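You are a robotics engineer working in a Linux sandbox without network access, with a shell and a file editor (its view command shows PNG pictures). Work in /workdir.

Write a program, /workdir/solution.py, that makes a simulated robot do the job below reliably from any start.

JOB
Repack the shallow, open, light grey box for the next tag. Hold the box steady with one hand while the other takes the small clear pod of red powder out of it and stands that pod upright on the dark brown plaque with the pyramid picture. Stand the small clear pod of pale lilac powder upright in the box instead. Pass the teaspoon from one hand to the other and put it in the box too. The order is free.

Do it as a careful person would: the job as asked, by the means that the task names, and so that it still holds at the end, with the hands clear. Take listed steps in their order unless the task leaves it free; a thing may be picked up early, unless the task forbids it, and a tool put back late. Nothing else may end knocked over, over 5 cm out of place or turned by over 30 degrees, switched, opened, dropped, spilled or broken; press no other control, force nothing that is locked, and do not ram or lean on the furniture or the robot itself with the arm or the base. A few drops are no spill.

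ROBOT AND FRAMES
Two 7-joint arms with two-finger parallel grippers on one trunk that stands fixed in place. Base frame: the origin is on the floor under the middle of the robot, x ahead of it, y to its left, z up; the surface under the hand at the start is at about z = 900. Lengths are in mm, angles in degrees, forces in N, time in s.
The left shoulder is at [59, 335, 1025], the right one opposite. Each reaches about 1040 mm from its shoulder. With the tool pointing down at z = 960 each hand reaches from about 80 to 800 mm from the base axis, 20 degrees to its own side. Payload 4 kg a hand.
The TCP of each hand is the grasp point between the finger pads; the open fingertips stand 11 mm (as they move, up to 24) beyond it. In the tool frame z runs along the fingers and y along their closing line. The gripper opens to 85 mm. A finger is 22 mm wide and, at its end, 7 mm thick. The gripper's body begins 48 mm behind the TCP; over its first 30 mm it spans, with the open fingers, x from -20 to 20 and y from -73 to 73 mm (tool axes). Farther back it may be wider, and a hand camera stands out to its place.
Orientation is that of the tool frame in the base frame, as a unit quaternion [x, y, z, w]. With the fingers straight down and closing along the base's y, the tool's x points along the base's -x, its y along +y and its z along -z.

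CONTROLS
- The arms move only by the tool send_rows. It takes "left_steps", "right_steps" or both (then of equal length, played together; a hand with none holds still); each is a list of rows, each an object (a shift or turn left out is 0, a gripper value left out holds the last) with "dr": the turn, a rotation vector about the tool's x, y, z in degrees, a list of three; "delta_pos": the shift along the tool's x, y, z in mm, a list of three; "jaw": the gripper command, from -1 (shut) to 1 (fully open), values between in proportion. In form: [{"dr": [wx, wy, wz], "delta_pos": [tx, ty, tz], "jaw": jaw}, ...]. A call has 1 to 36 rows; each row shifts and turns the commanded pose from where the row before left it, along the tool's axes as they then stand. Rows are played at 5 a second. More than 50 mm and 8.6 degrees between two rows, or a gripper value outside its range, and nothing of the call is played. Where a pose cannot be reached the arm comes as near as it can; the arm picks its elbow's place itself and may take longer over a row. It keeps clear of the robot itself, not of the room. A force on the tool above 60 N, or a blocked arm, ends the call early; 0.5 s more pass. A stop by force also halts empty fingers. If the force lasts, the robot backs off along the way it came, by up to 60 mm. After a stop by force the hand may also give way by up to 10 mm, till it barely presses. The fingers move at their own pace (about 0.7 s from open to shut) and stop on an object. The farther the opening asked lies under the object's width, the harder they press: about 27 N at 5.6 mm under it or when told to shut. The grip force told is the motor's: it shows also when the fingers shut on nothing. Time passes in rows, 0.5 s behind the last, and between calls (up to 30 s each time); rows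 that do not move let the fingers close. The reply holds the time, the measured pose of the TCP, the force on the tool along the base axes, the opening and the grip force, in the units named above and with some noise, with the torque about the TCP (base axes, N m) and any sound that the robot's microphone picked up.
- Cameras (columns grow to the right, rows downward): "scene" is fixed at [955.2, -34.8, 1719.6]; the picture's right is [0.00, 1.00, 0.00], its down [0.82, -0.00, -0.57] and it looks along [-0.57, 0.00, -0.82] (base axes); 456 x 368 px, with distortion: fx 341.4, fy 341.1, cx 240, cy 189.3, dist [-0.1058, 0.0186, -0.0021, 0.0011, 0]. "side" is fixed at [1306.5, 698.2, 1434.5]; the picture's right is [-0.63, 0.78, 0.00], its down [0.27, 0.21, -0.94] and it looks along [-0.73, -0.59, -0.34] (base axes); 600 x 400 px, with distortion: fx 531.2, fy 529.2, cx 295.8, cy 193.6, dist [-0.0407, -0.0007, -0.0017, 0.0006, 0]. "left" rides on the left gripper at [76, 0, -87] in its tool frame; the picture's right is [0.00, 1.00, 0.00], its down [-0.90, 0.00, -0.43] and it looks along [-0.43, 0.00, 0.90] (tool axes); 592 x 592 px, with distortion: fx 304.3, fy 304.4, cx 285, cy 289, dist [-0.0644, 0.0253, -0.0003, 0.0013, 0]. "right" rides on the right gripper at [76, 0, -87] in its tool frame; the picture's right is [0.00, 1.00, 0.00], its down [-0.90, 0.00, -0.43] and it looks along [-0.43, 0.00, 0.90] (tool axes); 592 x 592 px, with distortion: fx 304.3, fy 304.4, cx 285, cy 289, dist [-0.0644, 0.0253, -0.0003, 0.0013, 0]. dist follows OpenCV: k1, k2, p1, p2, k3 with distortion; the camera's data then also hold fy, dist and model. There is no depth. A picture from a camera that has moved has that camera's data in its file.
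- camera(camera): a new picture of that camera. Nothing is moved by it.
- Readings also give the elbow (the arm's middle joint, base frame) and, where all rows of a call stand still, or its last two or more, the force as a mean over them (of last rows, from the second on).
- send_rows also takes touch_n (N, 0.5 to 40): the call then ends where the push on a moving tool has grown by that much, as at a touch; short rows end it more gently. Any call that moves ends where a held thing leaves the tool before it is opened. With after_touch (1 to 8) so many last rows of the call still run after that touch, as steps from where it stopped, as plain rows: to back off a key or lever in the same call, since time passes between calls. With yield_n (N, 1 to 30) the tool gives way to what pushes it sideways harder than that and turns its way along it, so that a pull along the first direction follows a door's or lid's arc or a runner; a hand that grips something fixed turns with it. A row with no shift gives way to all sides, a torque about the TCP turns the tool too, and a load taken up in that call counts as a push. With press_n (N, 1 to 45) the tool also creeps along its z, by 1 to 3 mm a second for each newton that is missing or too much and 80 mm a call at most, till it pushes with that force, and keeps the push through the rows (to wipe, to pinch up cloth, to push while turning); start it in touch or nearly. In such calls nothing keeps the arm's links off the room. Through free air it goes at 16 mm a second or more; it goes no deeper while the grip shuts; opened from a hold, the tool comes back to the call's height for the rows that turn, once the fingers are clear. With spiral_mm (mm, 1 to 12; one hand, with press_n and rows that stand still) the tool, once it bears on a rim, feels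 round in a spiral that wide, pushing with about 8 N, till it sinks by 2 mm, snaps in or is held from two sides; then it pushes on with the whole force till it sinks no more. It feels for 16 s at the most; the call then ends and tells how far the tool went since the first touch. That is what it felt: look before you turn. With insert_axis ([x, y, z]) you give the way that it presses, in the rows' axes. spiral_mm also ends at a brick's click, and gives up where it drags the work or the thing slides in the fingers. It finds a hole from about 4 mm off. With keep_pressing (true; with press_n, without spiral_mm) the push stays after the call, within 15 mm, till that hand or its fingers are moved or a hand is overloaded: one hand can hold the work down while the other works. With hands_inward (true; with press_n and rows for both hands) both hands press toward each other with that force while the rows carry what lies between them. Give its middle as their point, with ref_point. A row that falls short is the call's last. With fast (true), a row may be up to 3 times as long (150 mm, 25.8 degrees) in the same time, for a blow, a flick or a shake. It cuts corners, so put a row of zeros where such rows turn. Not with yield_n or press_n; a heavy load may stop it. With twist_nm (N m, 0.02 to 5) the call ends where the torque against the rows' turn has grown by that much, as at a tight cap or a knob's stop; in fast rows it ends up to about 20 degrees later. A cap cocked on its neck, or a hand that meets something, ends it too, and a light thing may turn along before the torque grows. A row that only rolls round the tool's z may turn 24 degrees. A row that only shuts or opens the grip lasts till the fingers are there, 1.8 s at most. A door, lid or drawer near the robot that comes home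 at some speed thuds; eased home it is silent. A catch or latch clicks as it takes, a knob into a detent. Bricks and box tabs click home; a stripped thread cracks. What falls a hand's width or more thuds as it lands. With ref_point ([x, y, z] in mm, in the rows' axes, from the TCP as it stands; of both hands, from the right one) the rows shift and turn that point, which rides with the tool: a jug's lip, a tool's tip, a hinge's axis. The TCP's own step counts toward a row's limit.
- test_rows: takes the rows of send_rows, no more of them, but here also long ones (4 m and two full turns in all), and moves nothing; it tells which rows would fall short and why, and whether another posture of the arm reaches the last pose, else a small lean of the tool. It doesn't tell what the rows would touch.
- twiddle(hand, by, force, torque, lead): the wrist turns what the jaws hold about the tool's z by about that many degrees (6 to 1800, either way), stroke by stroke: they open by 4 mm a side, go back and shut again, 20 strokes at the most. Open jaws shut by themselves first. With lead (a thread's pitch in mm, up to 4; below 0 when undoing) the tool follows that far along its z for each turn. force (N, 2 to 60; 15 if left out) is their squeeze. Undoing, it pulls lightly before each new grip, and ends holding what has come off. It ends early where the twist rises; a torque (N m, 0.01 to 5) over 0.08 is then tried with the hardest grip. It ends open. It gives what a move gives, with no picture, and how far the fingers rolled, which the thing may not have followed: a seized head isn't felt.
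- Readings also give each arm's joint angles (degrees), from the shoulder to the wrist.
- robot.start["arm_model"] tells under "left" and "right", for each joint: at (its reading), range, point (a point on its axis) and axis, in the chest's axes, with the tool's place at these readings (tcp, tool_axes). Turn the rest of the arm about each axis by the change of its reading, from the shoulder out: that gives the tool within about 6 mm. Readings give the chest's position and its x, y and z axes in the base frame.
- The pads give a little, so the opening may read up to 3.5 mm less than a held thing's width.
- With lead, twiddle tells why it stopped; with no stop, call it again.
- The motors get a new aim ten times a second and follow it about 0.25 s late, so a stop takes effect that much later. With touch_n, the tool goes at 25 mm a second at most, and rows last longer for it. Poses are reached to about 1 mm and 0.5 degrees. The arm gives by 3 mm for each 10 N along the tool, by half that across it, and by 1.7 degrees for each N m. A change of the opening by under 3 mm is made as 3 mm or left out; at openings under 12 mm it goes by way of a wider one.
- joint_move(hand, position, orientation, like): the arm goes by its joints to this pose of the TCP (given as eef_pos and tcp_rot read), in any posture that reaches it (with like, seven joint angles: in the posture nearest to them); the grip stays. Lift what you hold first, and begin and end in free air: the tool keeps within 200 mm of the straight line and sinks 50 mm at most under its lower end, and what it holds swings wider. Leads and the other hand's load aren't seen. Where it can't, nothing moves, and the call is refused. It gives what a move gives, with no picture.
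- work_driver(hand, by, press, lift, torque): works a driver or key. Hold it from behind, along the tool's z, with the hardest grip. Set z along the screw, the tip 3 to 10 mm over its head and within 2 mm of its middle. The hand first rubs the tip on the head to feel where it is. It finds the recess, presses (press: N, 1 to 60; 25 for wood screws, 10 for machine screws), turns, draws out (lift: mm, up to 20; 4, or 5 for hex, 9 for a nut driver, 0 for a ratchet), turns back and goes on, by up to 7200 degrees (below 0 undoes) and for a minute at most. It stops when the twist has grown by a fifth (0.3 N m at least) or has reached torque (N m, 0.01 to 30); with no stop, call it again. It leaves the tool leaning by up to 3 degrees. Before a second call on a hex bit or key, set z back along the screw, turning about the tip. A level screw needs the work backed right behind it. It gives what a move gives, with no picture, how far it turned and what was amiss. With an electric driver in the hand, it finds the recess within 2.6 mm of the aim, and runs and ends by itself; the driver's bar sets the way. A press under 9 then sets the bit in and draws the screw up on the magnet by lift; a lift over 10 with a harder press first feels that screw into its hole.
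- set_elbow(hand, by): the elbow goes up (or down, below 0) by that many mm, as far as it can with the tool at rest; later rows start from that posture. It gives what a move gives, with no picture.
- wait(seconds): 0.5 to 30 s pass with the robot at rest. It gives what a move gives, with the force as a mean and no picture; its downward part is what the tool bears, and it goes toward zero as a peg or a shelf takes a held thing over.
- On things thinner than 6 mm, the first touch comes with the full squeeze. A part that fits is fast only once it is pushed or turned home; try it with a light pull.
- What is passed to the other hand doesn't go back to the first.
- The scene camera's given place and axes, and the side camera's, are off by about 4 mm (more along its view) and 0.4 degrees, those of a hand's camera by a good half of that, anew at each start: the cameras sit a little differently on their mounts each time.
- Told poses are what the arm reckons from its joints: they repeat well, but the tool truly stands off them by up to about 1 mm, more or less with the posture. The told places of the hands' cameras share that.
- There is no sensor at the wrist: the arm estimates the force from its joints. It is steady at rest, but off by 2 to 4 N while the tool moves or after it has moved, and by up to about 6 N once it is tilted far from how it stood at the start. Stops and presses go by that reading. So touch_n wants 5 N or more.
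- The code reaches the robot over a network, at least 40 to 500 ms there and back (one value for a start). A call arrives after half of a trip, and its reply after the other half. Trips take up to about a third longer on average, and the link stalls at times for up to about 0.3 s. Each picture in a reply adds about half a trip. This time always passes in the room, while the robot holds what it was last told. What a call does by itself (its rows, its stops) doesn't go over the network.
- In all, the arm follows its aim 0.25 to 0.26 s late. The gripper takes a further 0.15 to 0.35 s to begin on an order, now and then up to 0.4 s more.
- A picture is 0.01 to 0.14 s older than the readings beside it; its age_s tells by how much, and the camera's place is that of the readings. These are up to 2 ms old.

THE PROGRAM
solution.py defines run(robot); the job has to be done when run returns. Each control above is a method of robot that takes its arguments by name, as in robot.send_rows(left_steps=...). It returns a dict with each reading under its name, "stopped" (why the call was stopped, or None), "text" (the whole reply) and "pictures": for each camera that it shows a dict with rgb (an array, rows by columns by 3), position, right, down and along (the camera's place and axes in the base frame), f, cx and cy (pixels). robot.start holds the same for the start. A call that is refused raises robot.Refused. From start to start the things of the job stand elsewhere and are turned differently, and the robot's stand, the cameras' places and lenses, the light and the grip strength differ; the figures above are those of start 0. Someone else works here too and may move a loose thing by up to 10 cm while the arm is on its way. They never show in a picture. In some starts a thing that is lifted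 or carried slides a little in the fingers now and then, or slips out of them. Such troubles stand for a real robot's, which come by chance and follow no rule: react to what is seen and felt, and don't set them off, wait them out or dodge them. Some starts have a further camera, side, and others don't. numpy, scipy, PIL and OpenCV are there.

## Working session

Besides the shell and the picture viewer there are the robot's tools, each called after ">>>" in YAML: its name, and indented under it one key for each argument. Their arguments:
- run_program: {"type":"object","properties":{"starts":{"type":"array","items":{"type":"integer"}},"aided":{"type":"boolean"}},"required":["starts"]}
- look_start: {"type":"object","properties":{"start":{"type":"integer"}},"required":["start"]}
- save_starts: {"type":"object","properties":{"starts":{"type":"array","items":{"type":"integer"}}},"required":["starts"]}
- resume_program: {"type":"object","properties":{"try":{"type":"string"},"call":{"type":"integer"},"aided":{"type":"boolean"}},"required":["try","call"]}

Start 0 reads:
time: 0.0
left_eef_pos: [423.5, 179.2, 1113.3]
left_tcp_rot: [0.001, 1.0, 0.0, 0.001]
left_force: [0.0, 0.0, 0.0]
left_moment: [0.0, 0.0, 0.0]
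left_finger_gap: 85.1
left_gripper_force: 0.1
left_joint angles: [-13.8, 16.4, -49.5, 80.8, 12.4, 88.4, 145.2]
left_elbow: [168.9, 365.1, 1430.0]
right_eef_pos: [396.4, -232.6, 1177.9]
right_tcp_rot: [0.0, 1.0, 0.0, 0.001]
right_force: [0.0, 0.0, 0.0]
right_moment: [0.0, 0.0, 0.0]
right_finger_gap: 85.1
right_gripper_force: 0.0
right_joint angles: [130.1, -18.7, 89.9, 78.5, 19.1, 100.9, 143.5]
right_elbow: [152.0, -421.2, 1425.2]
chest position: [-0.0, -0.0, 1024.8]
chest axes: [[1.0, -0.0002, 0.0], [0.0002, 1.0, 0.0], [0.0, 0.0, 1.0]]
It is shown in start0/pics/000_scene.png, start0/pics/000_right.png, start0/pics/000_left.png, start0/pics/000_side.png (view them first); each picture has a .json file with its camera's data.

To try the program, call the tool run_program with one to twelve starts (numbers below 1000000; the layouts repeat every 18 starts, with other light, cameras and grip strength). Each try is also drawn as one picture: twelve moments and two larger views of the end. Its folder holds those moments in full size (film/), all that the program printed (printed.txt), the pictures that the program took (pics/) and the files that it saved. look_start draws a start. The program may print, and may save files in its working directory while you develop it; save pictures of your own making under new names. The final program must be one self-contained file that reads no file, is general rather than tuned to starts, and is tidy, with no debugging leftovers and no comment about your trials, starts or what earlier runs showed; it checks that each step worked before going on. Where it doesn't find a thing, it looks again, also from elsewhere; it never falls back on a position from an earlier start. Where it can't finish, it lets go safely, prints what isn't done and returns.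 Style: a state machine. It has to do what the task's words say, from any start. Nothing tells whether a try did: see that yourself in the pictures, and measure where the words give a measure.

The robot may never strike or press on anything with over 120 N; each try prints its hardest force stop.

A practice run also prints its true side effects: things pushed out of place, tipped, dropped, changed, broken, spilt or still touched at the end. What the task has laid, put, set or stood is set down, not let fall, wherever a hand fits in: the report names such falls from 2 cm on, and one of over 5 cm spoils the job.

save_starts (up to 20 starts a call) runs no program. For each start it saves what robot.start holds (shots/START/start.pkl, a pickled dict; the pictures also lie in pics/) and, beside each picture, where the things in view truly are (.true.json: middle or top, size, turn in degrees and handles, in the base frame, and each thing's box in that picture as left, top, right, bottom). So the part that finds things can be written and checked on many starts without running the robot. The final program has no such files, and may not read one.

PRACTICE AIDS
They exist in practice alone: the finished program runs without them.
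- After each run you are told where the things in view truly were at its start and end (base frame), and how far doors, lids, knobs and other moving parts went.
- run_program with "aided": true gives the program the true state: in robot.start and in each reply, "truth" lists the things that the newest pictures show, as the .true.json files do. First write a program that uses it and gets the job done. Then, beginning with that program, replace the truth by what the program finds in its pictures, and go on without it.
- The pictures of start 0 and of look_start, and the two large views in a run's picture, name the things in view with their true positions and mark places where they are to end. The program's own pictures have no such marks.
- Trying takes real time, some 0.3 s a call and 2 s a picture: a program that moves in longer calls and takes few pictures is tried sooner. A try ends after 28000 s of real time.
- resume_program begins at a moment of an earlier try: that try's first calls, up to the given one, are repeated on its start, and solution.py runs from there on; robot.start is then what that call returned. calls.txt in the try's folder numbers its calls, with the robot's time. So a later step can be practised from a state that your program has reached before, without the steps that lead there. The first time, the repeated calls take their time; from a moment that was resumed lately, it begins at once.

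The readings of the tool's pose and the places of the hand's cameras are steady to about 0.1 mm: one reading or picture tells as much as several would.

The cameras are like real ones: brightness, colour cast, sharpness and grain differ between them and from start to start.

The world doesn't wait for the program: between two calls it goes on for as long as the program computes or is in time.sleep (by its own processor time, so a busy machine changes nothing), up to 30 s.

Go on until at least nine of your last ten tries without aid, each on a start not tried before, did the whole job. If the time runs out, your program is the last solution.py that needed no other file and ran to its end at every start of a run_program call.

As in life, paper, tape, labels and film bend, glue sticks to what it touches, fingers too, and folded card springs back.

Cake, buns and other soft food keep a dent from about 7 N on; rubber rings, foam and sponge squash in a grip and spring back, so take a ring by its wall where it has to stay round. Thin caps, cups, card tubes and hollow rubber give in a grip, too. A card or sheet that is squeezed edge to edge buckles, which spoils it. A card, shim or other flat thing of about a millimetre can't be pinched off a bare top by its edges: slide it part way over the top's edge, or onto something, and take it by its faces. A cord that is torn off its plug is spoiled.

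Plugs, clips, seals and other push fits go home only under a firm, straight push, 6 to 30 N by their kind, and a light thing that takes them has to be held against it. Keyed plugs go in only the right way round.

```bash
cd /workdir; ls -laR . | head -50; cat start0/pics/*.json; nproc; free -g; python3 -c "import cv2, scipy, numpy; print(cv2.__version__, scipy.__version__, numpy.__version__)"; pip list 2>/dev/null
```

```text
.:
total 16
drwxr-xr-x  4 agent agent 4096 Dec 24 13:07 .
drwxr-xr-x 22 root  root  4096 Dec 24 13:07 ..
drwxr-xr-x  2 agent agent 4096 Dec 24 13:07 pics
drwxr-xr-x  3 agent agent 4096 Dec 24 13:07 start0

./pics:
total 8
drwxr-xr-x 2 agent agent 4096 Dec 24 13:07 .
drwxr-xr-x 4 agent agent 4096 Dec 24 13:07 ..

./start0:
total 12
drwxr-xr-x 3 agent agent 4096 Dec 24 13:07 .
drwxr-xr-x 4 agent agent 4096 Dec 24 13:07 ..
drwxr-xr-x 2 agent agent 4096 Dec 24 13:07 pics

./start0/pics:
total 1552
drwxr-xr-x 2 agent agent   4096 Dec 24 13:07 .
drwxr-xr-x 3 agent agent   4096 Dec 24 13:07 ..
-rw-r--r-- 1 agent agent    274 Jan  1  1970 000_left.json
-rw-r--r-- 1 agent agent 444529 Jan  1  1970 000_left.png
-rw-r--r-- 1 agent agent    274 Jan  1  1970 000_right.json
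-rw-r--r-- 1 agent agent 434916 Jan  1  1970 000_right.png
-rw-r--r-- 1 agent agent    271 Jan  1  1970 000_scene.json
-rw-r--r-- 1 agent agent 277285 Jan  1  1970 000_scene.png
-rw-r--r-- 1 agent agent    275 Jan  1  1970 000_side.json
-rw-r--r-- 1 agent agent 398844 Jan  1  1970 000_side.png
{"position": [348.0, 180.4, 1199.3], "right": [0.0022, 1.0, -0.0006], "down": [0.9018, -0.0017, 0.4322], "along": [0.4322, -0.0016, -0.9018], "f": 304.3, "cx": 285.0, "cy": 289.0, "fy": 304.4, "dist": [-0.0644, 0.0253, -0.0003, 0.0013, 0], "model": "radial", "age_s": 0.022}{"position": [320.3, -231.9, 1263.0], "right": [0.0004, 1.0, -0.0011], "down": [0.9016, 0.0001, 0.4325], "along": [0.4325, -0.0012, -0.9016], "f": 304.3, "cx": 285.0, "cy": 289.0, "fy": 304.4, "dist": [-0.0644, 0.0253, -0.0003, 0.0013, 0], "model": "radial", "age_s": 0.031}{"position": [955.2, -34.8, 1719.6], "right": [0.0042, 1.0, 0.0], "down": [0.8241, -0.0035, -0.5664], "along": [-0.5664, 0.0024, -0.8241], "f": 341.4, "cx": 240.0, "cy": 189.3, "fy": 341.1, "dist": [-0.1058, 0.0186, -0.0021, 0.0011, 0], "model": "radial", "age_s": 0.094}{"position": [1306.5, 698.2, 1434.5], "right": [-0.6292, 0.7772, 0.0], "down": [0.2652, 0.2147, -0.94], "along": [-0.7306, -0.5914, -0.3412], "f": 531.2, "cx": 295.8, "cy": 193.6, "fy": 529.2, "dist": [-0.0407, -0.0007, -0.0017, 0.0006, 0], "model": "radial", "age_s": 0.046}2
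               total        used        free      shared  buff/cache   available
Mem:               3           0           3           0           0           3
Swap:              0           0           0
4.12.0 1.16.1 2.3.5
```

View /workdir/start0/pics/000_scene.png

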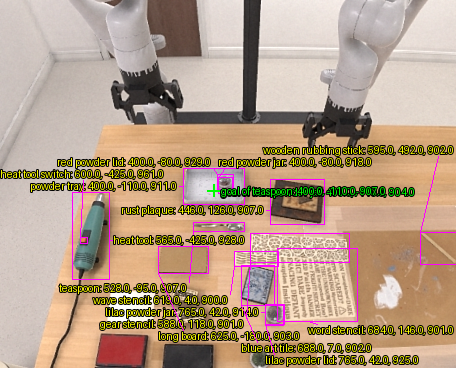

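View /workdir/start0/pics/000_right.png

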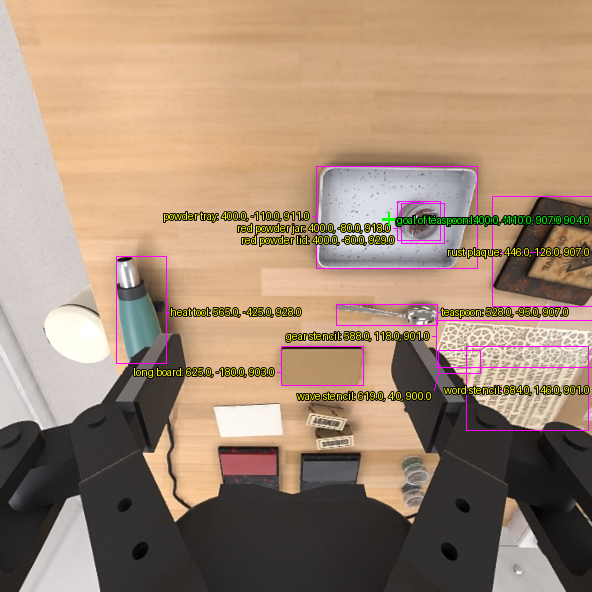

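View /workdir/start0/pics/000_left.png

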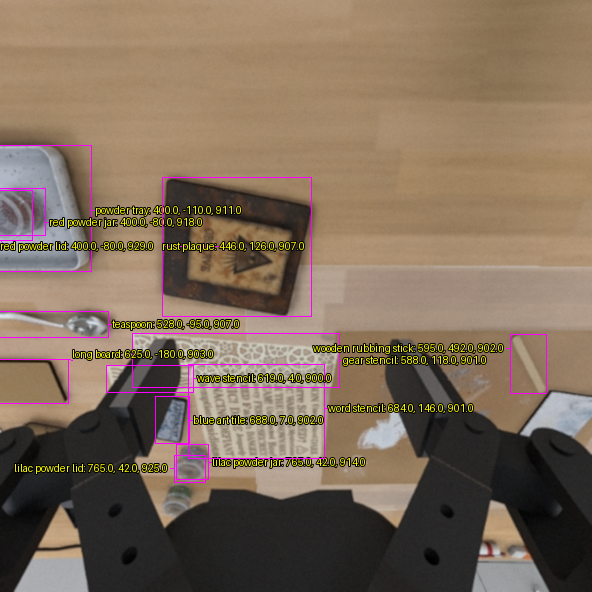

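View /workdir/start0/pics/000_side.png

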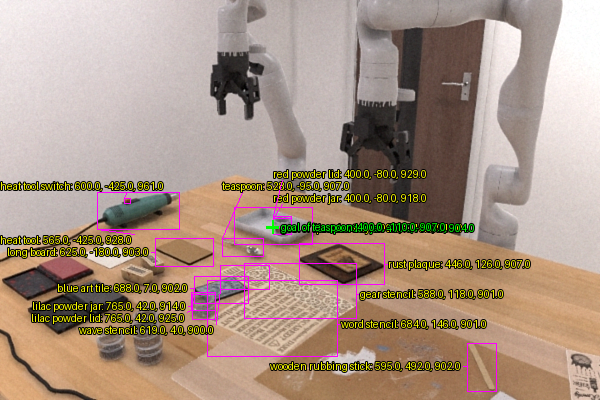

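>>> save_starts:
  starts: [0,1,2,3,4,5,6,7,8,9,10,11,12,13,14,15,16,17]

```text
shots/0: start.pkl, pics/000_scene.true.json, pics/000_right.true.json, pics/000_left.true.json, pics/000_side.true.json
shots/1: start.pkl, pics/000_scene.true.json, pics/000_right.true.json, pics/000_left.true.json, pics/000_side.true.json
shots/2: start.pkl, pics/000_scene.true.json, pics/000_right.true.json, pics/000_left.true.json, pics/000_side.true.json
shots/3: start.pkl, pics/000_scene.true.json, pics/000_right.true.json, pics/000_left.true.json, pics/000_side.true.json
shots/4: start.pkl, pics/000_scene.true.json, pics/000_right.true.json, pics/000_left.true.json, pics/000_side.true.json
shots/5: start.pkl, pics/000_scene.true.json, pics/000_right.true.json, pics/000_left.true.json, pics/000_side.true.json
shots/6: start.pkl, pics/000_scene.true.json, pics/000_right.true.json, pics/000_left.true.json, pics/000_side.true.json
shots/7: start.pkl, pics/000_scene.true.json, pics/000_right.true.json, pics/000_left.true.json, pics/000_side.true.json
shots/8: start.pkl, pics/000_scene.true.json, pics/000_right.true.json, pics/000_left.true.json, pics/000_side.true.json
shots/9: start.pkl, pics/000_scene.true.json, pics/000_right.true.json, pics/000_left.true.json, pics/000_side.true.json
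shots/10: start.pkl, pics/000_scene.true.json, pics/000_right.true.json, pics/000_left.true.json, pics/000_side.true.json
shots/11: start.pkl, pics/000_scene.true.json, pics/000_right.true.json, pics/000_left.true.json, pics/000_side.true.json
shots/12: start.pkl, pics/000_scene.true.json, pics/000_right.true.json, pics/000_left.true.json, pics/000_side.true.json
shots/13: start.pkl, pics/000_scene.true.json, pics/000_right.true.json, pics/000_left.true.json, pics/000_side.true.json
shots/14: start.pkl, pics/000_scene.true.json, pics/000_right.true.json, pics/000_left.true.json, pics/000_side.true.json
shots/15: start.pkl, pics/000_scene.true.json, pics/000_right.true.json, pics/000_left.true.json, pics/000_side.true.json
shots/16: start.pkl, pics/000_scene.true.json, pics/000_right.true.json, pics/000_left.true.json, pics/000_side.true.json
shots/17: start.pkl, pics/000_scene.true.json, pics/000_right.true.json, pics/000_left.true.json, pics/000_side.true.json
```

```bash
cd /workdir; ls shots/0 shots/0/pics; cat shots/0/pics/000_scene.true.json; echo; python3 -c "
import pickle
d=pickle.load(open('shots/0/start.pkl','rb'))
for k,v in d.items():
    if k=='pictures':
        for c,p in v.items(): print(c,{a:(b if a!='rgb' else b.shape) for a,b in p.items()})
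    else: print(k,':',v)
"
```

```text
shots/0:
pics
start.pkl

shots/0/pics:
000_left.json
000_left.png
000_left.true.json
000_right.json
000_right.png
000_right.true.json
000_scene.json
000_scene.png
000_scene.true.json
000_side.json
000_side.png
000_side.true.json
{"time_s": 0.0, "things": [{"name": "powder tray", "centre": [400.0, -110.0, 911.0], "size": [170.0, 115.0, 22.0], "yaw": -90.0, "tilt": 0, "foot_top_z": [900.0, 922.0], "box": [183, 168, 244, 204]}, {"name": "red powder jar", "centre": [400.0, -80.0, 918.0], "size": [41.0, 41.0, 28.0], "yaw": -90.0, "tilt": 0, "foot_top_z": [904.0, 932.0], "box": [218, 177, 232, 193]}, {"name": "rust plaque", "centre": [446.0, 126.0, 907.0], "size": [123.0, 140.0, 13.0], "yaw": -11.0, "tilt": 1, "foot_top_z": [900.0, 915.0], "box": [270, 179, 324, 224]}, {"name": "lilac powder jar", "centre": [765.0, 42.0, 914.0], "size": [41.0, 41.0, 28.0], "yaw": 160.0, "tilt": 0, "foot_top_z": [900.0, 928.0], "box": [265, 305, 283, 325]}, {"name": "powder tray", "top": [400.0, -110.0, 904.0], "size": [164.0, 109.0], "yaw": -90.0}, {"name": "teaspoon", "centre": [528.0, -95.0, 907.0], "size": [140.0, 29.0, 14.0], "yaw": 85.0, "tilt": 0, "foot_top_z": [900.0, 914.0], "handles": [[526.0, -114.0, 907.0]], "box": [193, 222, 244, 231]}, {"name": "gear stencil", "centre": [588.0, 118.0, 901.0], "corners": [[629.0, 240.0, 902.0], [567.0, 245.0, 902.0], [547.0, -4.0, 900.0], [609.0, -9.0, 901.0]], "top_z": 902.0, "own_corners": [[567.0, 245.0, 902.0], [547.0, -4.0, 900.0], [609.0, -9.0, 901.0], [629.0, 240.0, 902.0]], "lies_open": 1.0, "box": [250, 233, 349, 262]}, {"name": "red powder lid", "centre": [400.0, -80.0, 929.0], "size": [43.0, 43.0, 12.0], "yaw": -90.0, "tilt": 0, "foot_top_z": [923.0, 935.0], "box": [217, 174, 233, 189]}, {"name": "word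 stencil", "centre": [684.0, 146.0, 901.0], "corners": [[776.0, 64.0, 900.0], [770.0, 236.0, 901.0], [592.0, 229.0, 901.0], [599.0, 57.0, 900.0]], "top_z": 901.0, "own_corners": [[592.0, 229.0, 901.0], [599.0, 57.0, 900.0], [776.0, 64.0, 900.0], [770.0, 236.0, 901.0]], "lies_open": 1.0, "box": [277, 248, 357, 321]}, {"name": "wave stencil", "centre": [619.0, 4.0, 900.0], "corners": [[641.0, 59.0, 901.0], [601.0, 60.0, 901.0], [597.0, -50.0, 900.0], [637.0, -51.0, 900.0]], "top_z": 901.0, "own_corners": [[601.0, 60.0, 901.0], [597.0, -50.0, 900.0], [637.0, -51.0, 900.0], [641.0, 59.0, 901.0]], "lies_open": 1.0, "box": [234, 251, 278, 266]}, {"name": "heat tool switch", "centre": [600.0, -425.0, 961.0], "handles": [[600.0, -425.0, 961.0]], "moves": "slides", "axis": [-1.0, 0.0, 0.0], "now": 0.0, "shut_open": [0.0, 12.0], "box": [80, 237, 87, 243]}, {"name": "heat tool", "centre": [565.0, -425.0, 928.0], "size": [52.0, 244.0, 57.0], "yaw": -90.0, "tilt": 0, "foot_top_z": [900.0, 956.0], "box": [72, 192, 109, 279]}, {"name": "long board", "centre": [625.0, -180.0, 903.0], "size": [120.0, 70.0, 6.0], "yaw": -90.0, "tilt": 0, "foot_top_z": [900.0, 906.0], "box": [158, 246, 208, 273]}, {"name": "blue art tile", "centre": [688.0, 7.0, 902.0], "size": [64.0, 89.0, 4.0], "yaw": -105.0, "tilt": 0, "foot_top_z": [900.0, 904.0], "box": [241, 265, 274, 305]}, {"name": "lilac powder lid", "centre": [765.0, 42.0, 925.0], "size": [43.0, 43.0, 12.0], "yaw": 160.0, "tilt": 0, "foot_top_z": [919.0, 931.0], "box": [265, 304, 284, 324]}, {"name": "wooden rubbing stick", "centre": [595.0, 492.0, 902.0], "size": [114.0, 10.0, 2.0], "yaw": -142.0, "tilt": 0, "foot_top_z": [901.0, 903.0], "box": [420, 232, 457, 264]}]}
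stopped : None
text : time: 0.0
left_eef_pos: [423.5, 179.2, 1113.3]
left_tcp_rot: [0.001, 1.0, 0.0, 0.001]
left_force: [0.0, 0.0, 0.0]
left_moment: [0.0, 0.0, 0.0]
left_finger_gap: 85.1
left_gripper_force: 0.1
left_joint angles: [-13.8, 16.4, -49.5, 80.8, 12.4, 88.4, 145.2]
left_elbow: [168.9, 365.1, 1430.0]
right_eef_pos: [396.4, -232.6, 1177.9]
right_tcp_rot: [0.0, 1.0, 0.0, 0.001]
right_force: [0.0, 0.0, 0.0]
right_moment: [0.0, 0.0, 0.0]
right_finger_gap: 85.1
right_gripper_force: 0.0
right_joint angles: [130.1, -18.7, 89.9, 78.5, 19.1, 100.9, 143.5]
right_elbow: [152.0, -421.2, 1425.2]
chest position: [-0.0, -0.0, 1024.8]
chest axes: [[1.0, -0.0002, 0.0], [0.0002, 1.0, 0.0], [0.0, 0.0, 1.0]]
time : 0.0
left_eef_pos : [423.5, 179.2, 1113.3]
left_tcp_rot : [0.001, 1.0, 0.0, 0.001]
left_force : [0.0, 0.0, 0.0]
left_moment : [0.0, 0.0, 0.0]
left_finger_gap : 85.1
left_gripper_force : 0.1
left_joint angles : [-13.8, 16.4, -49.5, 80.8, 12.4, 88.4, 145.2]
left_elbow : [168.9, 365.1, 1430.0]
right_eef_pos : [396.4, -232.6, 1177.9]
right_tcp_rot : [0.0, 1.0, 0.0, 0.001]
right_force : [0.0, 0.0, 0.0]
right_moment : [0.0, 0.0, 0.0]
right_finger_gap : 85.1
right_gripper_force : 0.0
right_joint angles : [130.1, -18.7, 89.9, 78.5, 19.1, 100.9, 143.5]
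right_elbow : [152.0, -421.2, 1425.2]
chest position : [-0.0, -0.0, 1024.8]
chest axes : [[1.0, -0.0002, 0.0], [0.0002, 1.0, 0.0], [0.0, 0.0, 1.0]]
scene {'position': array([ 955.2,  -34.8, 1719.6]), 'right': array([0.0042, 1.    , 0.    ]), 'down': array([ 0.8241, -0.0035, -0.5664]), 'along': array([-0.5664,  0.0024, -0.8241]), 'f': 341.4, 'cx': 240.0, 'cy': 189.3, 'fy': 341.1, 'dist': array([-0.1058,  0.0186, -0.0021,  0.0011,  0.    ]), 'model': 'radial', 'age_s': 0.094, 'rgb': (368, 456, 3)}
right {'position': array([ 320.3, -231.9, 1263. ]), 'right': array([ 4.0e-04,  1.0e+00, -1.1e-03]), 'down': array([9.016e-01, 1.000e-04, 4.325e-01]), 'along': array([ 0.4325, -0.0012, -0.9016]), 'f': 304.3, 'cx': 285.0, 'cy': 289.0, 'fy': 304.4, 'dist': array([-0.0644,  0.0253, -0.0003,  0.0013,  0.    ]), 'model': 'radial', 'age_s': 0.031, 'rgb': (592, 592, 3)}
left {'position': array([ 348. ,  180.4, 1199.3]), 'right': array([ 2.2e-03,  1.0e+00, -6.0e-04]), 'down': array([ 0.9018, -0.0017,  0.4322]), 'along': array([ 0.4322, -0.0016, -0.9018]), 'f': 304.3, 'cx': 285.0, 'cy': 289.0, 'fy': 304.4, 'dist': array([-0.0644,  0.0253, -0.0003,  0.0013,  0.    ]), 'model': 'radial', 'age_s': 0.022, 'rgb': (592, 592, 3)}
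side {'position': array([1306.5,  698.2, 1434.5]), 'right': array([-0.6292,  0.7772,  0.    ]), 'down': array([ 0.2652,  0.2147, -0.94  ]), 'along': array([-0.7306, -0.5914, -0.3412]), 'f': 531.2, 'cx': 295.8, 'cy': 193.6, 'fy': 529.2, 'dist': array([-0.0407, -0.0007, -0.0017,  0.0006,  0.    ]), 'model': 'radial', 'age_s': 0.046, 'rgb': (400, 600, 3)}
arm_model : {'left': {'at': [-13.8, 16.37, -49.52, 80.76, 12.43, 88.38, 145.22], 'range': [[-175.0, 175.0], [-126.0, 126.0], [-175.0, 175.0], [2.0, 145.0], [-175.0, 175.0], [-117.0, 117.0], [-175.0, 175.0]], 'point': [[60.0, 330.0, -128.4], [58.7, 335.2, 0.0], [114.8, 355.6, 201.8], [168.9, 364.6, 405.1], [336.3, 240.3, 400.9], [423.0, 179.6, 398.1], [423.2, 179.4, 230.6]], 'axis': [[0.0, 0.0, -1.0], [-0.2385, 0.9711, 0.0], [0.2738, 0.0672, 0.9594], [0.5538, 0.8045, -0.2144], [0.8201, -0.5716, -0.0266], [0.5718, 0.8204, 0.0008], [0.0018, -0.0002, -1.0]], 'slides': [False, False, False, False, False, False, False], 'tcp': [423.5, 179.4, 88.6], 'tool_axes': [[-1.0, 0.0018, -0.0018], [0.0018, 1.0, -0.0002], [0.0018, -0.0002, -1.0]]}, 'right': {'at': [130.09, -18.66, 89.86, 78.46, 19.11, 100.92, 143.54], 'range': [[-175.0, 175.0], [-126.0, 126.0], [-175.0, 175.0], [2.0, 145.0], [-175.0, 175.0], [-117.0, 117.0], [-175.0, 175.0]], 'point': [[60.0, -330.0, -128.4], [64.1, -326.5, 0.0], [112.3, -373.9, 199.3], [151.8, -420.8, 400.7], [312.4, -294.6, 442.4], [395.9, -232.6, 462.5], [396.1, -232.6, 295.1]], 'axis': [[0.0, 0.0, 1.0], [-0.7651, -0.6439, 0.0], [-0.206, 0.2448, -0.9474], [-0.612, 0.7233, 0.32], [-0.7894, -0.5837, -0.1903], [-0.5943, 0.8042, -0.0016], [-0.0017, 0.0007, 1.0]], 'slides': [False, False, False, False, False, False, False], 'tcp': [396.3, -232.7, 153.0], 'tool_axes': [[-1.0, -0.0001, -0.0017], [-0.0001, 1.0,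 -0.0007], [0.0017, -0.0007, -1.0]]}}
```

```bash
cd /workdir; cat > summ.py <<'E'
import json,pickle,glob,sys
import numpy as np
for s in map(int,sys.argv[1:]):
    d=pickle.load(open(f'shots/{s}/start.pkl','rb'))
    T={}
    for f in glob.glob(f'shots/{s}/pics/*.true.json'):
        for t in json.load(open(f))['things']:
            if 'centre' in t: T[t['name']]=t
    print(s,list(d['pictures']),'L',d['left_eef_pos'],'R',d['right_eef_pos'],'chest',d['chest position'], 'scene',d['pictures']['scene']['position'],d['pictures']['scene']['rgb'].shape, d['pictures']['left']['rgb'].shape, d['pictures']['left']['f'])
    for n in T:
        t=T[n]
        if n in ('powder tray','red powder jar','lilac powder jar','rust plaque','teaspoon'):
            print('    ',n,t['centre'],t.get('size'),t.get('yaw'),t.get('foot_top_z'),t.get('handles',''))
    print('     others',[n for n in T if n not in ('powder tray','red powder jar','lilac powder jar','rust plaque','teaspoon')])
E
python3 summ.py $(seq 0 17)
python3 -c "
from PIL import Image
for k in range(3):
    W=Image.new('RGB',(3*640,2*520))
    for i in range(6):
        im=Image.open(f'shots/{k*6+i}/pics/000_scene.png').convert('RGB'); 
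        s=min(640/im.width,520/im.height)
        W.paste(im.resize((int(im.width*s),int(im.height*s)),Image.LANCZOS),((i%3)*640,(i//3)*520))
    W.save(f'pics/scenes{k}.png')
"
```

```text
0 ['scene', 'right', 'left', 'side'] L [423.5, 179.2, 1113.3] R [396.4, -232.6, 1177.9] chest [-0.0, -0.0, 1024.8] scene [ 955.2  -34.8 1719.6] (368, 456, 3) (592, 592, 3) 304.3
     powder tray [400.0, -110.0, 911.0] [170.0, 115.0, 22.0] -90.0 [900.0, 922.0] 
     red powder jar [400.0, -80.0, 918.0] [41.0, 41.0, 28.0] -90.0 [904.0, 932.0] 
     rust plaque [446.0, 126.0, 907.0] [123.0, 140.0, 13.0] -11.0 [900.0, 915.0] 
     lilac powder jar [765.0, 42.0, 914.0] [41.0, 41.0, 28.0] 160.0 [900.0, 928.0] 
     teaspoon [528.0, -95.0, 907.0] [140.0, 29.0, 14.0] 85.0 [900.0, 914.0] [[526.0, -114.0, 907.0]]
     others ['gear stencil', 'red powder lid', 'word stencil', 'wave stencil', 'heat tool switch', 'heat tool', 'long board', 'blue art tile', 'lilac powder lid', 'wooden rubbing stick']
1 ['scene', 'right', 'left', 'side'] L [340.8, 159.9, 1218.8] R [398.8, -229.0, 1135.7] chest [0.1, 0.1, 1024.6] scene [ 925.1  344.3 1661. ] (368, 456, 3) (592, 592, 3) 304.3
     powder tray [450.0, -110.0, 911.0] [170.0, 115.0, 22.0] -90.0 [900.0, 922.0] 
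     red powder jar [450.0, -80.0, 918.0] [41.0, 41.0, 28.0] -90.0 [904.0, 932.0] 
     rust plaque [479.0, 121.0, 907.0] [123.0, 140.0, 13.0] -102.0 [900.0, 915.0] 
     lilac powder jar [815.0, 42.0, 914.0] [41.0, 41.0, 28.0] 160.0 [900.0, 928.0] 
     teaspoon [539.0, -299.0, 907.0] [140.0, 29.0, 14.0] -68.0 [900.0, 914.0] [[532.0, -281.0, 907.0]]
     others ['red powder lid', 'heat tool', 'heat tool switch', 'long board', 'wave stencil', 'remedy word stamp', 'gear stencil']
2 ['scene', 'right', 'left', 'side'] L [342.3, 156.8, 1211.7] R [393.9, -237.9, 1139.7] chest [0.2, 0.1, 1024.8] scene [ 978.7 -208.7 1735.2] (368, 456, 3) (592, 592, 3) 304.3
     powder tray [450.0, -110.0, 911.0] [170.0, 115.0, 22.0] -90.0 [900.0, 922.0] 
     red powder jar [450.0, -80.0, 918.0] [41.0, 41.0, 28.0] -90.0 [904.0, 932.0] 
     rust plaque [498.0, 128.0, 907.0] [123.0, 140.0, 13.0] 146.0 [900.0, 915.0] 
     lilac powder jar [815.0, 42.0, 914.0] [41.0, 41.0, 28.0] 160.0 [900.0, 928.0] 
     teaspoon [547.0, -316.0, 907.0] [140.0, 29.0, 14.0] -25.0 [900.0, 914.0] [[529.0, -308.0, 907.0]]
     others ['red powder lid', 'heat tool', 'heat tool switch', 'long board', 'gear stencil', 'wave stencil', 'remedy word stamp']
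3 ['scene', 'right', 'left', 'side'] L [412.9, 202.2, 1166.3] R [429.9, -162.6, 1113.0] chest [0.1, -0.0, 1024.7] scene [1062.8  187.2 1805.9] (368, 456, 3) (592, 592, 3) 304.3
     powder tray [450.0, -110.0, 911.0] [170.0, 115.0, 22.0] -90.0 [900.0, 922.0] 
     red powder jar [450.0, -80.0, 918.0] [41.0, 41.0, 28.0] -90.0 [904.0, 932.0] 
     rust plaque [447.0, 284.0, 907.0] [123.0, 140.0, 13.0] 138.0 [900.0, 914.0] 
     lilac powder jar [815.0, 42.0, 914.0] [41.0, 41.0, 28.0] 160.0 [900.0, 928.0] 
     teaspoon [456.0, -417.0, 907.0] [140.0, 29.0, 14.0] 92.0 [900.0, 914.0] [[457.0, -436.0, 907.0]]
     others ['red powder lid', 'long board', 'gear stencil', 'wave stencil', 'heat tool', 'heat tool switch', 'remedy word stamp', 'blue art tile', 'word stencil', 'curious word stamp']
4 ['scene', 'right', 'left', 'side'] L [356.3, 120.9, 1149.7] R [417.6, -192.2, 1139.8] chest [0.1, -0.2, 1024.8] scene [ 870.4 -677.4 1617.4] (368, 456, 3) (592, 592, 3) 304.3
     powder tray [400.0, -160.0, 911.0] [170.0, 115.0, 22.0] -90.0 [900.0, 922.0] 
     red powder jar [400.0, -130.0, 918.0] [41.0, 41.0, 28.0] -90.0 [904.0, 932.0] 
     rust plaque [405.0, 159.0, 907.0] [123.0, 140.0, 13.0] 35.0 [900.0, 914.0] 
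     lilac powder jar [765.0, -8.0, 914.0] [41.0, 41.0, 28.0] 160.0 [900.0, 928.0] 
     teaspoon [355.0, -388.0, 907.0] [140.0, 29.0, 14.0] -31.0 [900.0, 914.0] [[338.0, -378.0, 907.0]]
     others ['red powder lid', 'long board', 'gear stencil', 'wave stencil', 'remedy word stamp', 'heat tool switch', 'heat tool', 'blue art tile', 'word stencil', 'curious word stamp']
5 ['scene', 'right', 'left', 'side'] L [339.4, 162.5, 1181.8] R [357.6, -115.5, 1195.6] chest [-0.1, 0.1, 1024.9] scene [1205.8  387.9 1540.2] (368, 456, 3) (592, 592, 3) 304.3
     powder tray [450.0, -60.0, 911.0] [170.0, 115.0, 22.0] -90.0 [900.0, 922.0] 
     red powder jar [450.0, -30.0, 918.0] [41.0, 41.0, 28.0] -90.0 [904.0, 932.0] 
     rust plaque [454.0, 330.0, 907.0] [123.0, 140.0, 13.0] 62.0 [900.0, 914.0] 
     lilac powder jar [815.0, 92.0, 914.0] [41.0, 41.0, 28.0] 160.0 [900.0, 928.0] 
     teaspoon [651.0, -259.0, 907.0] [140.0, 29.0, 14.0] -128.0 [900.0, 914.0] [[663.0, -244.0, 907.0]]
     others ['red powder lid', 'gear stencil', 'long board', 'wave stencil']
6 ['scene', 'right', 'left', 'side'] L [345.2, 150.2, 1193.7] R [416.3, -195.8, 1112.8] chest [0.1, -0.0, 1024.8] scene [1022.1 -238.1 1763.3] (368, 456, 3) (592, 592, 3) 304.3
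     powder tray [500.0, -110.0, 911.0] [170.0, 115.0, 22.0] -90.0 [900.0, 922.0] 
     red powder jar [500.0, -80.0, 918.0] [41.0, 41.0, 28.0] -90.0 [904.0, 932.0] 
     rust plaque [515.0, 218.0, 907.0] [123.0, 140.0, 13.0] 168.0 [900.0, 914.0] 
     lilac powder jar [865.0, 42.0, 914.0] [41.0, 41.0, 28.0] 160.0 [900.0, 928.0] 
     teaspoon [533.0, -292.0, 907.0] [140.0, 29.0, 14.0] -20.0 [900.0, 914.0] [[515.0, -285.0, 907.0]]
     others ['red powder lid', 'long board', 'heat tool', 'heat tool switch', 'wave stencil']
7 ['scene', 'right', 'left', 'side'] L [442.6, 124.6, 1113.1] R [385.4, -250.2, 1135.9] chest [-0.1, -0.1, 1024.8] scene [1009.8   75.6 1762. ] (368, 456, 3) (592, 592, 3) 304.3
     powder tray [400.0, -160.0, 911.0] [170.0, 115.0, 22.0] -90.0 [900.0, 922.0] 
     red powder jar [400.0, -130.0, 918.0] [41.0, 41.0, 28.0] -90.0 [904.0, 932.0] 
     rust plaque [417.0, 182.0, 907.0] [123.0, 140.0, 13.0] 86.0 [900.0, 914.0] 
     lilac powder jar [765.0, -8.0, 914.0] [41.0, 41.0, 28.0] 160.0 [900.0, 928.0] 
     teaspoon [349.0, -337.0, 907.0] [140.0, 29.0, 14.0] 53.0 [900.0, 914.0] [[337.0, -353.0, 907.0]]
     others ['red powder lid', 'gear stencil', 'word stencil', 'wave stencil', 'long board', 'heat tool switch', 'heat tool', 'blue art tile', 'lilac powder lid', 'remedy word stamp']
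8 ['scene', 'right', 'left', 'side'] L [423.7, 178.9, 1141.0] R [349.2, -140.4, 1177.9] chest [-0.0, 0.1, 1024.7] scene [1083.   242.4 1698.7] (368, 456, 3) (592, 592, 3) 304.3
     powder tray [500.0, -110.0, 911.0] [170.0, 115.0, 22.0] -90.0 [900.0, 922.0] 
     red powder jar [500.0, -80.0, 918.0] [41.0, 41.0, 28.0] -90.0 [904.0, 932.0] 
     rust plaque [509.0, 192.0, 907.0] [123.0, 140.0, 13.0] 97.0 [900.0, 914.0] 
     lilac powder jar [865.0, 42.0, 914.0] [41.0, 41.0, 28.0] 160.0 [900.0, 928.0] 
     teaspoon [567.0, -278.0, 907.0] [140.0, 29.0, 14.0] 29.0 [900.0, 914.0] [[550.0, -288.0, 907.0]]
     others ['red powder lid', 'gear stencil', 'wave stencil', 'word stencil']
9 ['scene', 'right', 'left', 'side'] L [359.0, 114.9, 1146.2] R [429.2, -163.6, 1150.9] chest [0.0, -0.1, 1024.9] scene [ 945.8  217.4 1702.7] (368, 456, 3) (592, 592, 3) 304.3
     powder tray [450.0, -110.0, 911.0] [170.0, 115.0, 22.0] -90.0 [900.0, 922.0] 
     red powder jar [450.0, -80.0, 918.0] [41.0, 41.0, 28.0] -90.0 [904.0, 932.0] 
     rust plaque [525.0, 94.0, 907.0] [123.0, 140.0, 13.0] -91.0 [900.0, 914.0] 
     lilac powder jar [815.0, 42.0, 914.0] [41.0, 41.0, 28.0] 160.0 [900.0, 928.0] 
     teaspoon [367.0, -370.0, 907.0] [140.0, 29.0, 14.0] 143.0 [900.0, 914.0] [[383.0, -382.0, 907.0]]
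     others ['red powder lid', 'long board', 'gear stencil', 'wave stencil', 'heat tool switch', 'heat tool', 'remedy word stamp', 'blue art tile', 'word stencil']
10 ['scene', 'right', 'left', 'side'] L [414.4, 200.7, 1113.4] R [333.9, -173.1, 1189.8] chest [0.1, -0.1, 1024.7] scene [1189.3  152.7 1514.7] (368, 456, 3) (592, 592, 3) 304.3
     powder tray [400.0, -110.0, 911.0] [170.0, 115.0, 22.0] -90.0 [900.0, 922.0] 
     red powder jar [400.0, -80.0, 918.0] [41.0, 41.0, 28.0] -90.0 [904.0, 932.0] 
     rust plaque [403.0, 189.0, 907.0] [123.0, 140.0, 13.0] -71.0 [900.0, 914.0] 
     lilac powder jar [765.0, 42.0, 914.0] [41.0, 41.0, 28.0] 160.0 [900.0, 928.0] 
     teaspoon [533.0, -289.0, 907.0] [140.0, 29.0, 14.0] -110.0 [900.0, 914.0] [[539.0, -271.0, 907.0]]
     others ['red powder lid', 'gear stencil', 'word stencil', 'wave stencil', 'blue art tile', 'wooden rubbing stick', 'long board', 'brown craft sheet', 'frosted table mat', 'lilac powder lid']
11 ['scene', 'right', 'left', 'side'] L [432.2, 156.3, 1113.0] R [360.1, -108.7, 1166.6] chest [0.0, 0.1, 1024.6] scene [ 976.  315. 1778.] (368, 456, 3) (592, 592, 3) 304.3
     powder tray [450.0, -110.0, 911.0] [170.0, 115.0, 22.0] -90.0 [900.0, 922.0] 
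     red powder jar [450.0, -80.0, 918.0] [41.0, 41.0, 28.0] -90.0 [904.0, 932.0] 
     rust plaque [456.0, 305.0, 907.0] [123.0, 140.0, 13.0] 18.0 [900.0, 914.0] 
     lilac powder jar [815.0, 42.0, 914.0] [41.0, 41.0, 28.0] 160.0 [900.0, 928.0] 
     teaspoon [497.0, -289.0, 907.0] [140.0, 29.0, 14.0] -36.0 [900.0, 914.0] [[481.0, -278.0, 907.0]]
     others ['red powder lid', 'gear stencil', 'wave stencil', 'word stencil', 'blue art tile', 'long board', 'lilac powder lid']
12 ['scene', 'right', 'left', 'side'] L [437.6, 141.0, 1112.9] R [396.5, -233.8, 1138.4] chest [0.1, 0.0, 1024.8] scene [1248.3 -175.9 1573.5] (368, 456, 3) (592, 592, 3) 304.3
     powder tray [500.0, -110.0, 911.0] [170.0, 115.0, 22.0] -90.0 [900.0, 922.0] 
     red powder jar [500.0, -80.0, 918.0] [41.0, 41.0, 28.0] -90.0 [904.0, 932.0] 
     rust plaque [510.0, 120.0, 907.0] [123.0, 140.0, 13.0] -105.0 [900.0, 914.0] 
     lilac powder jar [865.0, 42.0, 914.0] [41.0, 41.0, 28.0] 160.0 [900.0, 928.0] 
     teaspoon [657.0, -306.0, 907.0] [140.0, 29.0, 14.0] 93.0 [900.0, 914.0] [[658.0, -325.0, 907.0]]
     others ['red powder lid', 'gear stencil', 'wave stencil', 'heat tool', 'heat tool switch', 'word stencil', 'long board', 'blue art tile']
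13 ['scene', 'right', 'left', 'side'] L [362.2, 101.1, 1195.6] R [322.7, -193.5, 1201.6] chest [0.2, -0.1, 1024.9] scene [1027.3  103.9 1675. ] (368, 456, 3) (592, 592, 3) 304.3
     powder tray [400.0, -160.0, 911.0] [170.0, 115.0, 22.0] -90.0 [900.0, 922.0] 
     red powder jar [400.0, -130.0, 918.0] [41.0, 41.0, 28.0] -90.0 [904.0, 932.0] 
     rust plaque [442.0, 76.0, 907.0] [123.0, 140.0, 13.0] -19.0 [900.0, 915.0] 
     lilac powder jar [765.0, -8.0, 914.0] [41.0, 41.0, 28.0] 160.0 [900.0, 928.0] 
     teaspoon [392.0, -404.0, 907.0] [140.0, 29.0, 14.0] 88.0 [900.0, 914.0] [[391.0, -423.0, 907.0]]
     others ['red powder lid', 'gear stencil', 'wave stencil', 'long board', 'word stencil']
14 ['scene', 'right', 'left', 'side'] L [347.1, 143.7, 1177.7] R [394.4, -238.2, 1187.0] chest [0.2, 0.2, 1024.8] scene [1067.  -405.6 1590.8] (368, 456, 3) (592, 592, 3) 304.3
     powder tray [450.0, -110.0, 911.0] [170.0, 115.0, 22.0] -90.0 [900.0, 922.0] 
     red powder jar [450.0, -80.0, 918.0] [41.0, 41.0, 28.0] -90.0 [904.0, 932.0] 
     rust plaque [468.0, 114.0, 907.0] [123.0, 140.0, 13.0] -93.0 [900.0, 914.0] 
     lilac powder jar [815.0, 42.0, 914.0] [41.0, 41.0, 28.0] 160.0 [900.0, 928.0] 
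     teaspoon [504.0, -288.0, 907.0] [140.0, 29.0, 14.0] -7.0 [900.0, 914.0] [[485.0, -286.0, 907.0]]
     others ['red powder lid', 'heat tool switch', 'heat tool', 'gear stencil', 'long board', 'wave stencil']
15 ['scene', 'right', 'left', 'side'] L [404.0, 219.5, 1154.5] R [438.9, -136.7, 1113.2] chest [0.1, 0.2, 1024.9] scene [1053.7   58.3 1773.6] (368, 456, 3) (592, 592, 3) 304.3
     powder tray [500.0, -60.0, 911.0] [170.0, 115.0, 22.0] -90.0 [900.0, 922.0] 
     red powder jar [500.0, -30.0, 918.0] [41.0, 41.0, 28.0] -90.0 [904.0, 932.0] 
     rust plaque [517.0, 248.0, 907.0] [123.0, 140.0, 13.0] -172.0 [900.0, 914.0] 
     lilac powder jar [865.0, 92.0, 914.0] [41.0, 41.0, 28.0] 160.0 [900.0, 928.0] 
     teaspoon [431.0, -286.0, 907.0] [140.0, 29.0, 14.0] -150.0 [900.0, 914.0] [[448.0, -276.0, 907.0]]
     others ['red powder lid', 'long board', 'heat tool', 'gear stencil', 'heat tool switch', 'wave stencil', 'remedy word stamp']
16 ['scene', 'right', 'left', 'side'] L [435.5, 148.3, 1113.1] R [347.1, -144.6, 1203.5] chest [0.1, 0.2, 1024.9] scene [ 906.5  332.2 1695.9] (368, 456, 3) (592, 592, 3) 304.3
     powder tray [450.0, -110.0, 911.0] [170.0, 115.0, 22.0] -90.0 [900.0, 922.0] 
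     red powder jar [450.0, -80.0, 918.0] [41.0, 41.0, 28.0] -90.0 [904.0, 932.0] 
     rust plaque [492.0, 133.0, 907.0] [123.0, 140.0, 13.0] -47.0 [900.0, 915.0] 
     lilac powder jar [815.0, 42.0, 914.0] [41.0, 41.0, 28.0] 160.0 [900.0, 928.0] 
     teaspoon [448.0, -433.0, 907.0] [140.0, 29.0, 14.0] 97.0 [900.0, 914.0] [[451.0, -452.0, 907.0]]
     others ['red powder lid', 'gear stencil', 'wave stencil', 'word stencil', 'blue art tile', 'lilac powder lid', 'long board']
17 ['scene', 'right', 'left', 'side'] L [337.6, 164.3, 1216.9] R [419.2, -189.5, 1160.5] chest [-0.0, -0.0, 1024.8] scene [1431.9   83.9 1910. ] (368, 456, 3) (592, 592, 3) 304.3
     powder tray [450.0, -110.0, 911.0] [170.0, 115.0, 22.0] -90.0 [900.0, 922.0] 
     red powder jar [450.0, -80.0, 918.0] [41.0, 41.0, 28.0] -90.0 [904.0, 932.0] 
     rust plaque [457.0, 298.0, 907.0] [123.0, 140.0, 13.0] -33.0 [900.0, 914.0] 
     lilac powder jar [815.0, 42.0, 914.0] [41.0, 41.0, 28.0] 160.0 [900.0, 928.0] 
     teaspoon [411.0, -289.0, 907.0] [140.0, 29.0, 14.0] -68.0 [900.0, 914.0] [[403.0, -271.0, 907.0]]
     others ['red powder lid', 'long board', 'heat tool switch', 'heat tool', 'wave stencil', 'remedy word stamp', 'gear stencil']
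```

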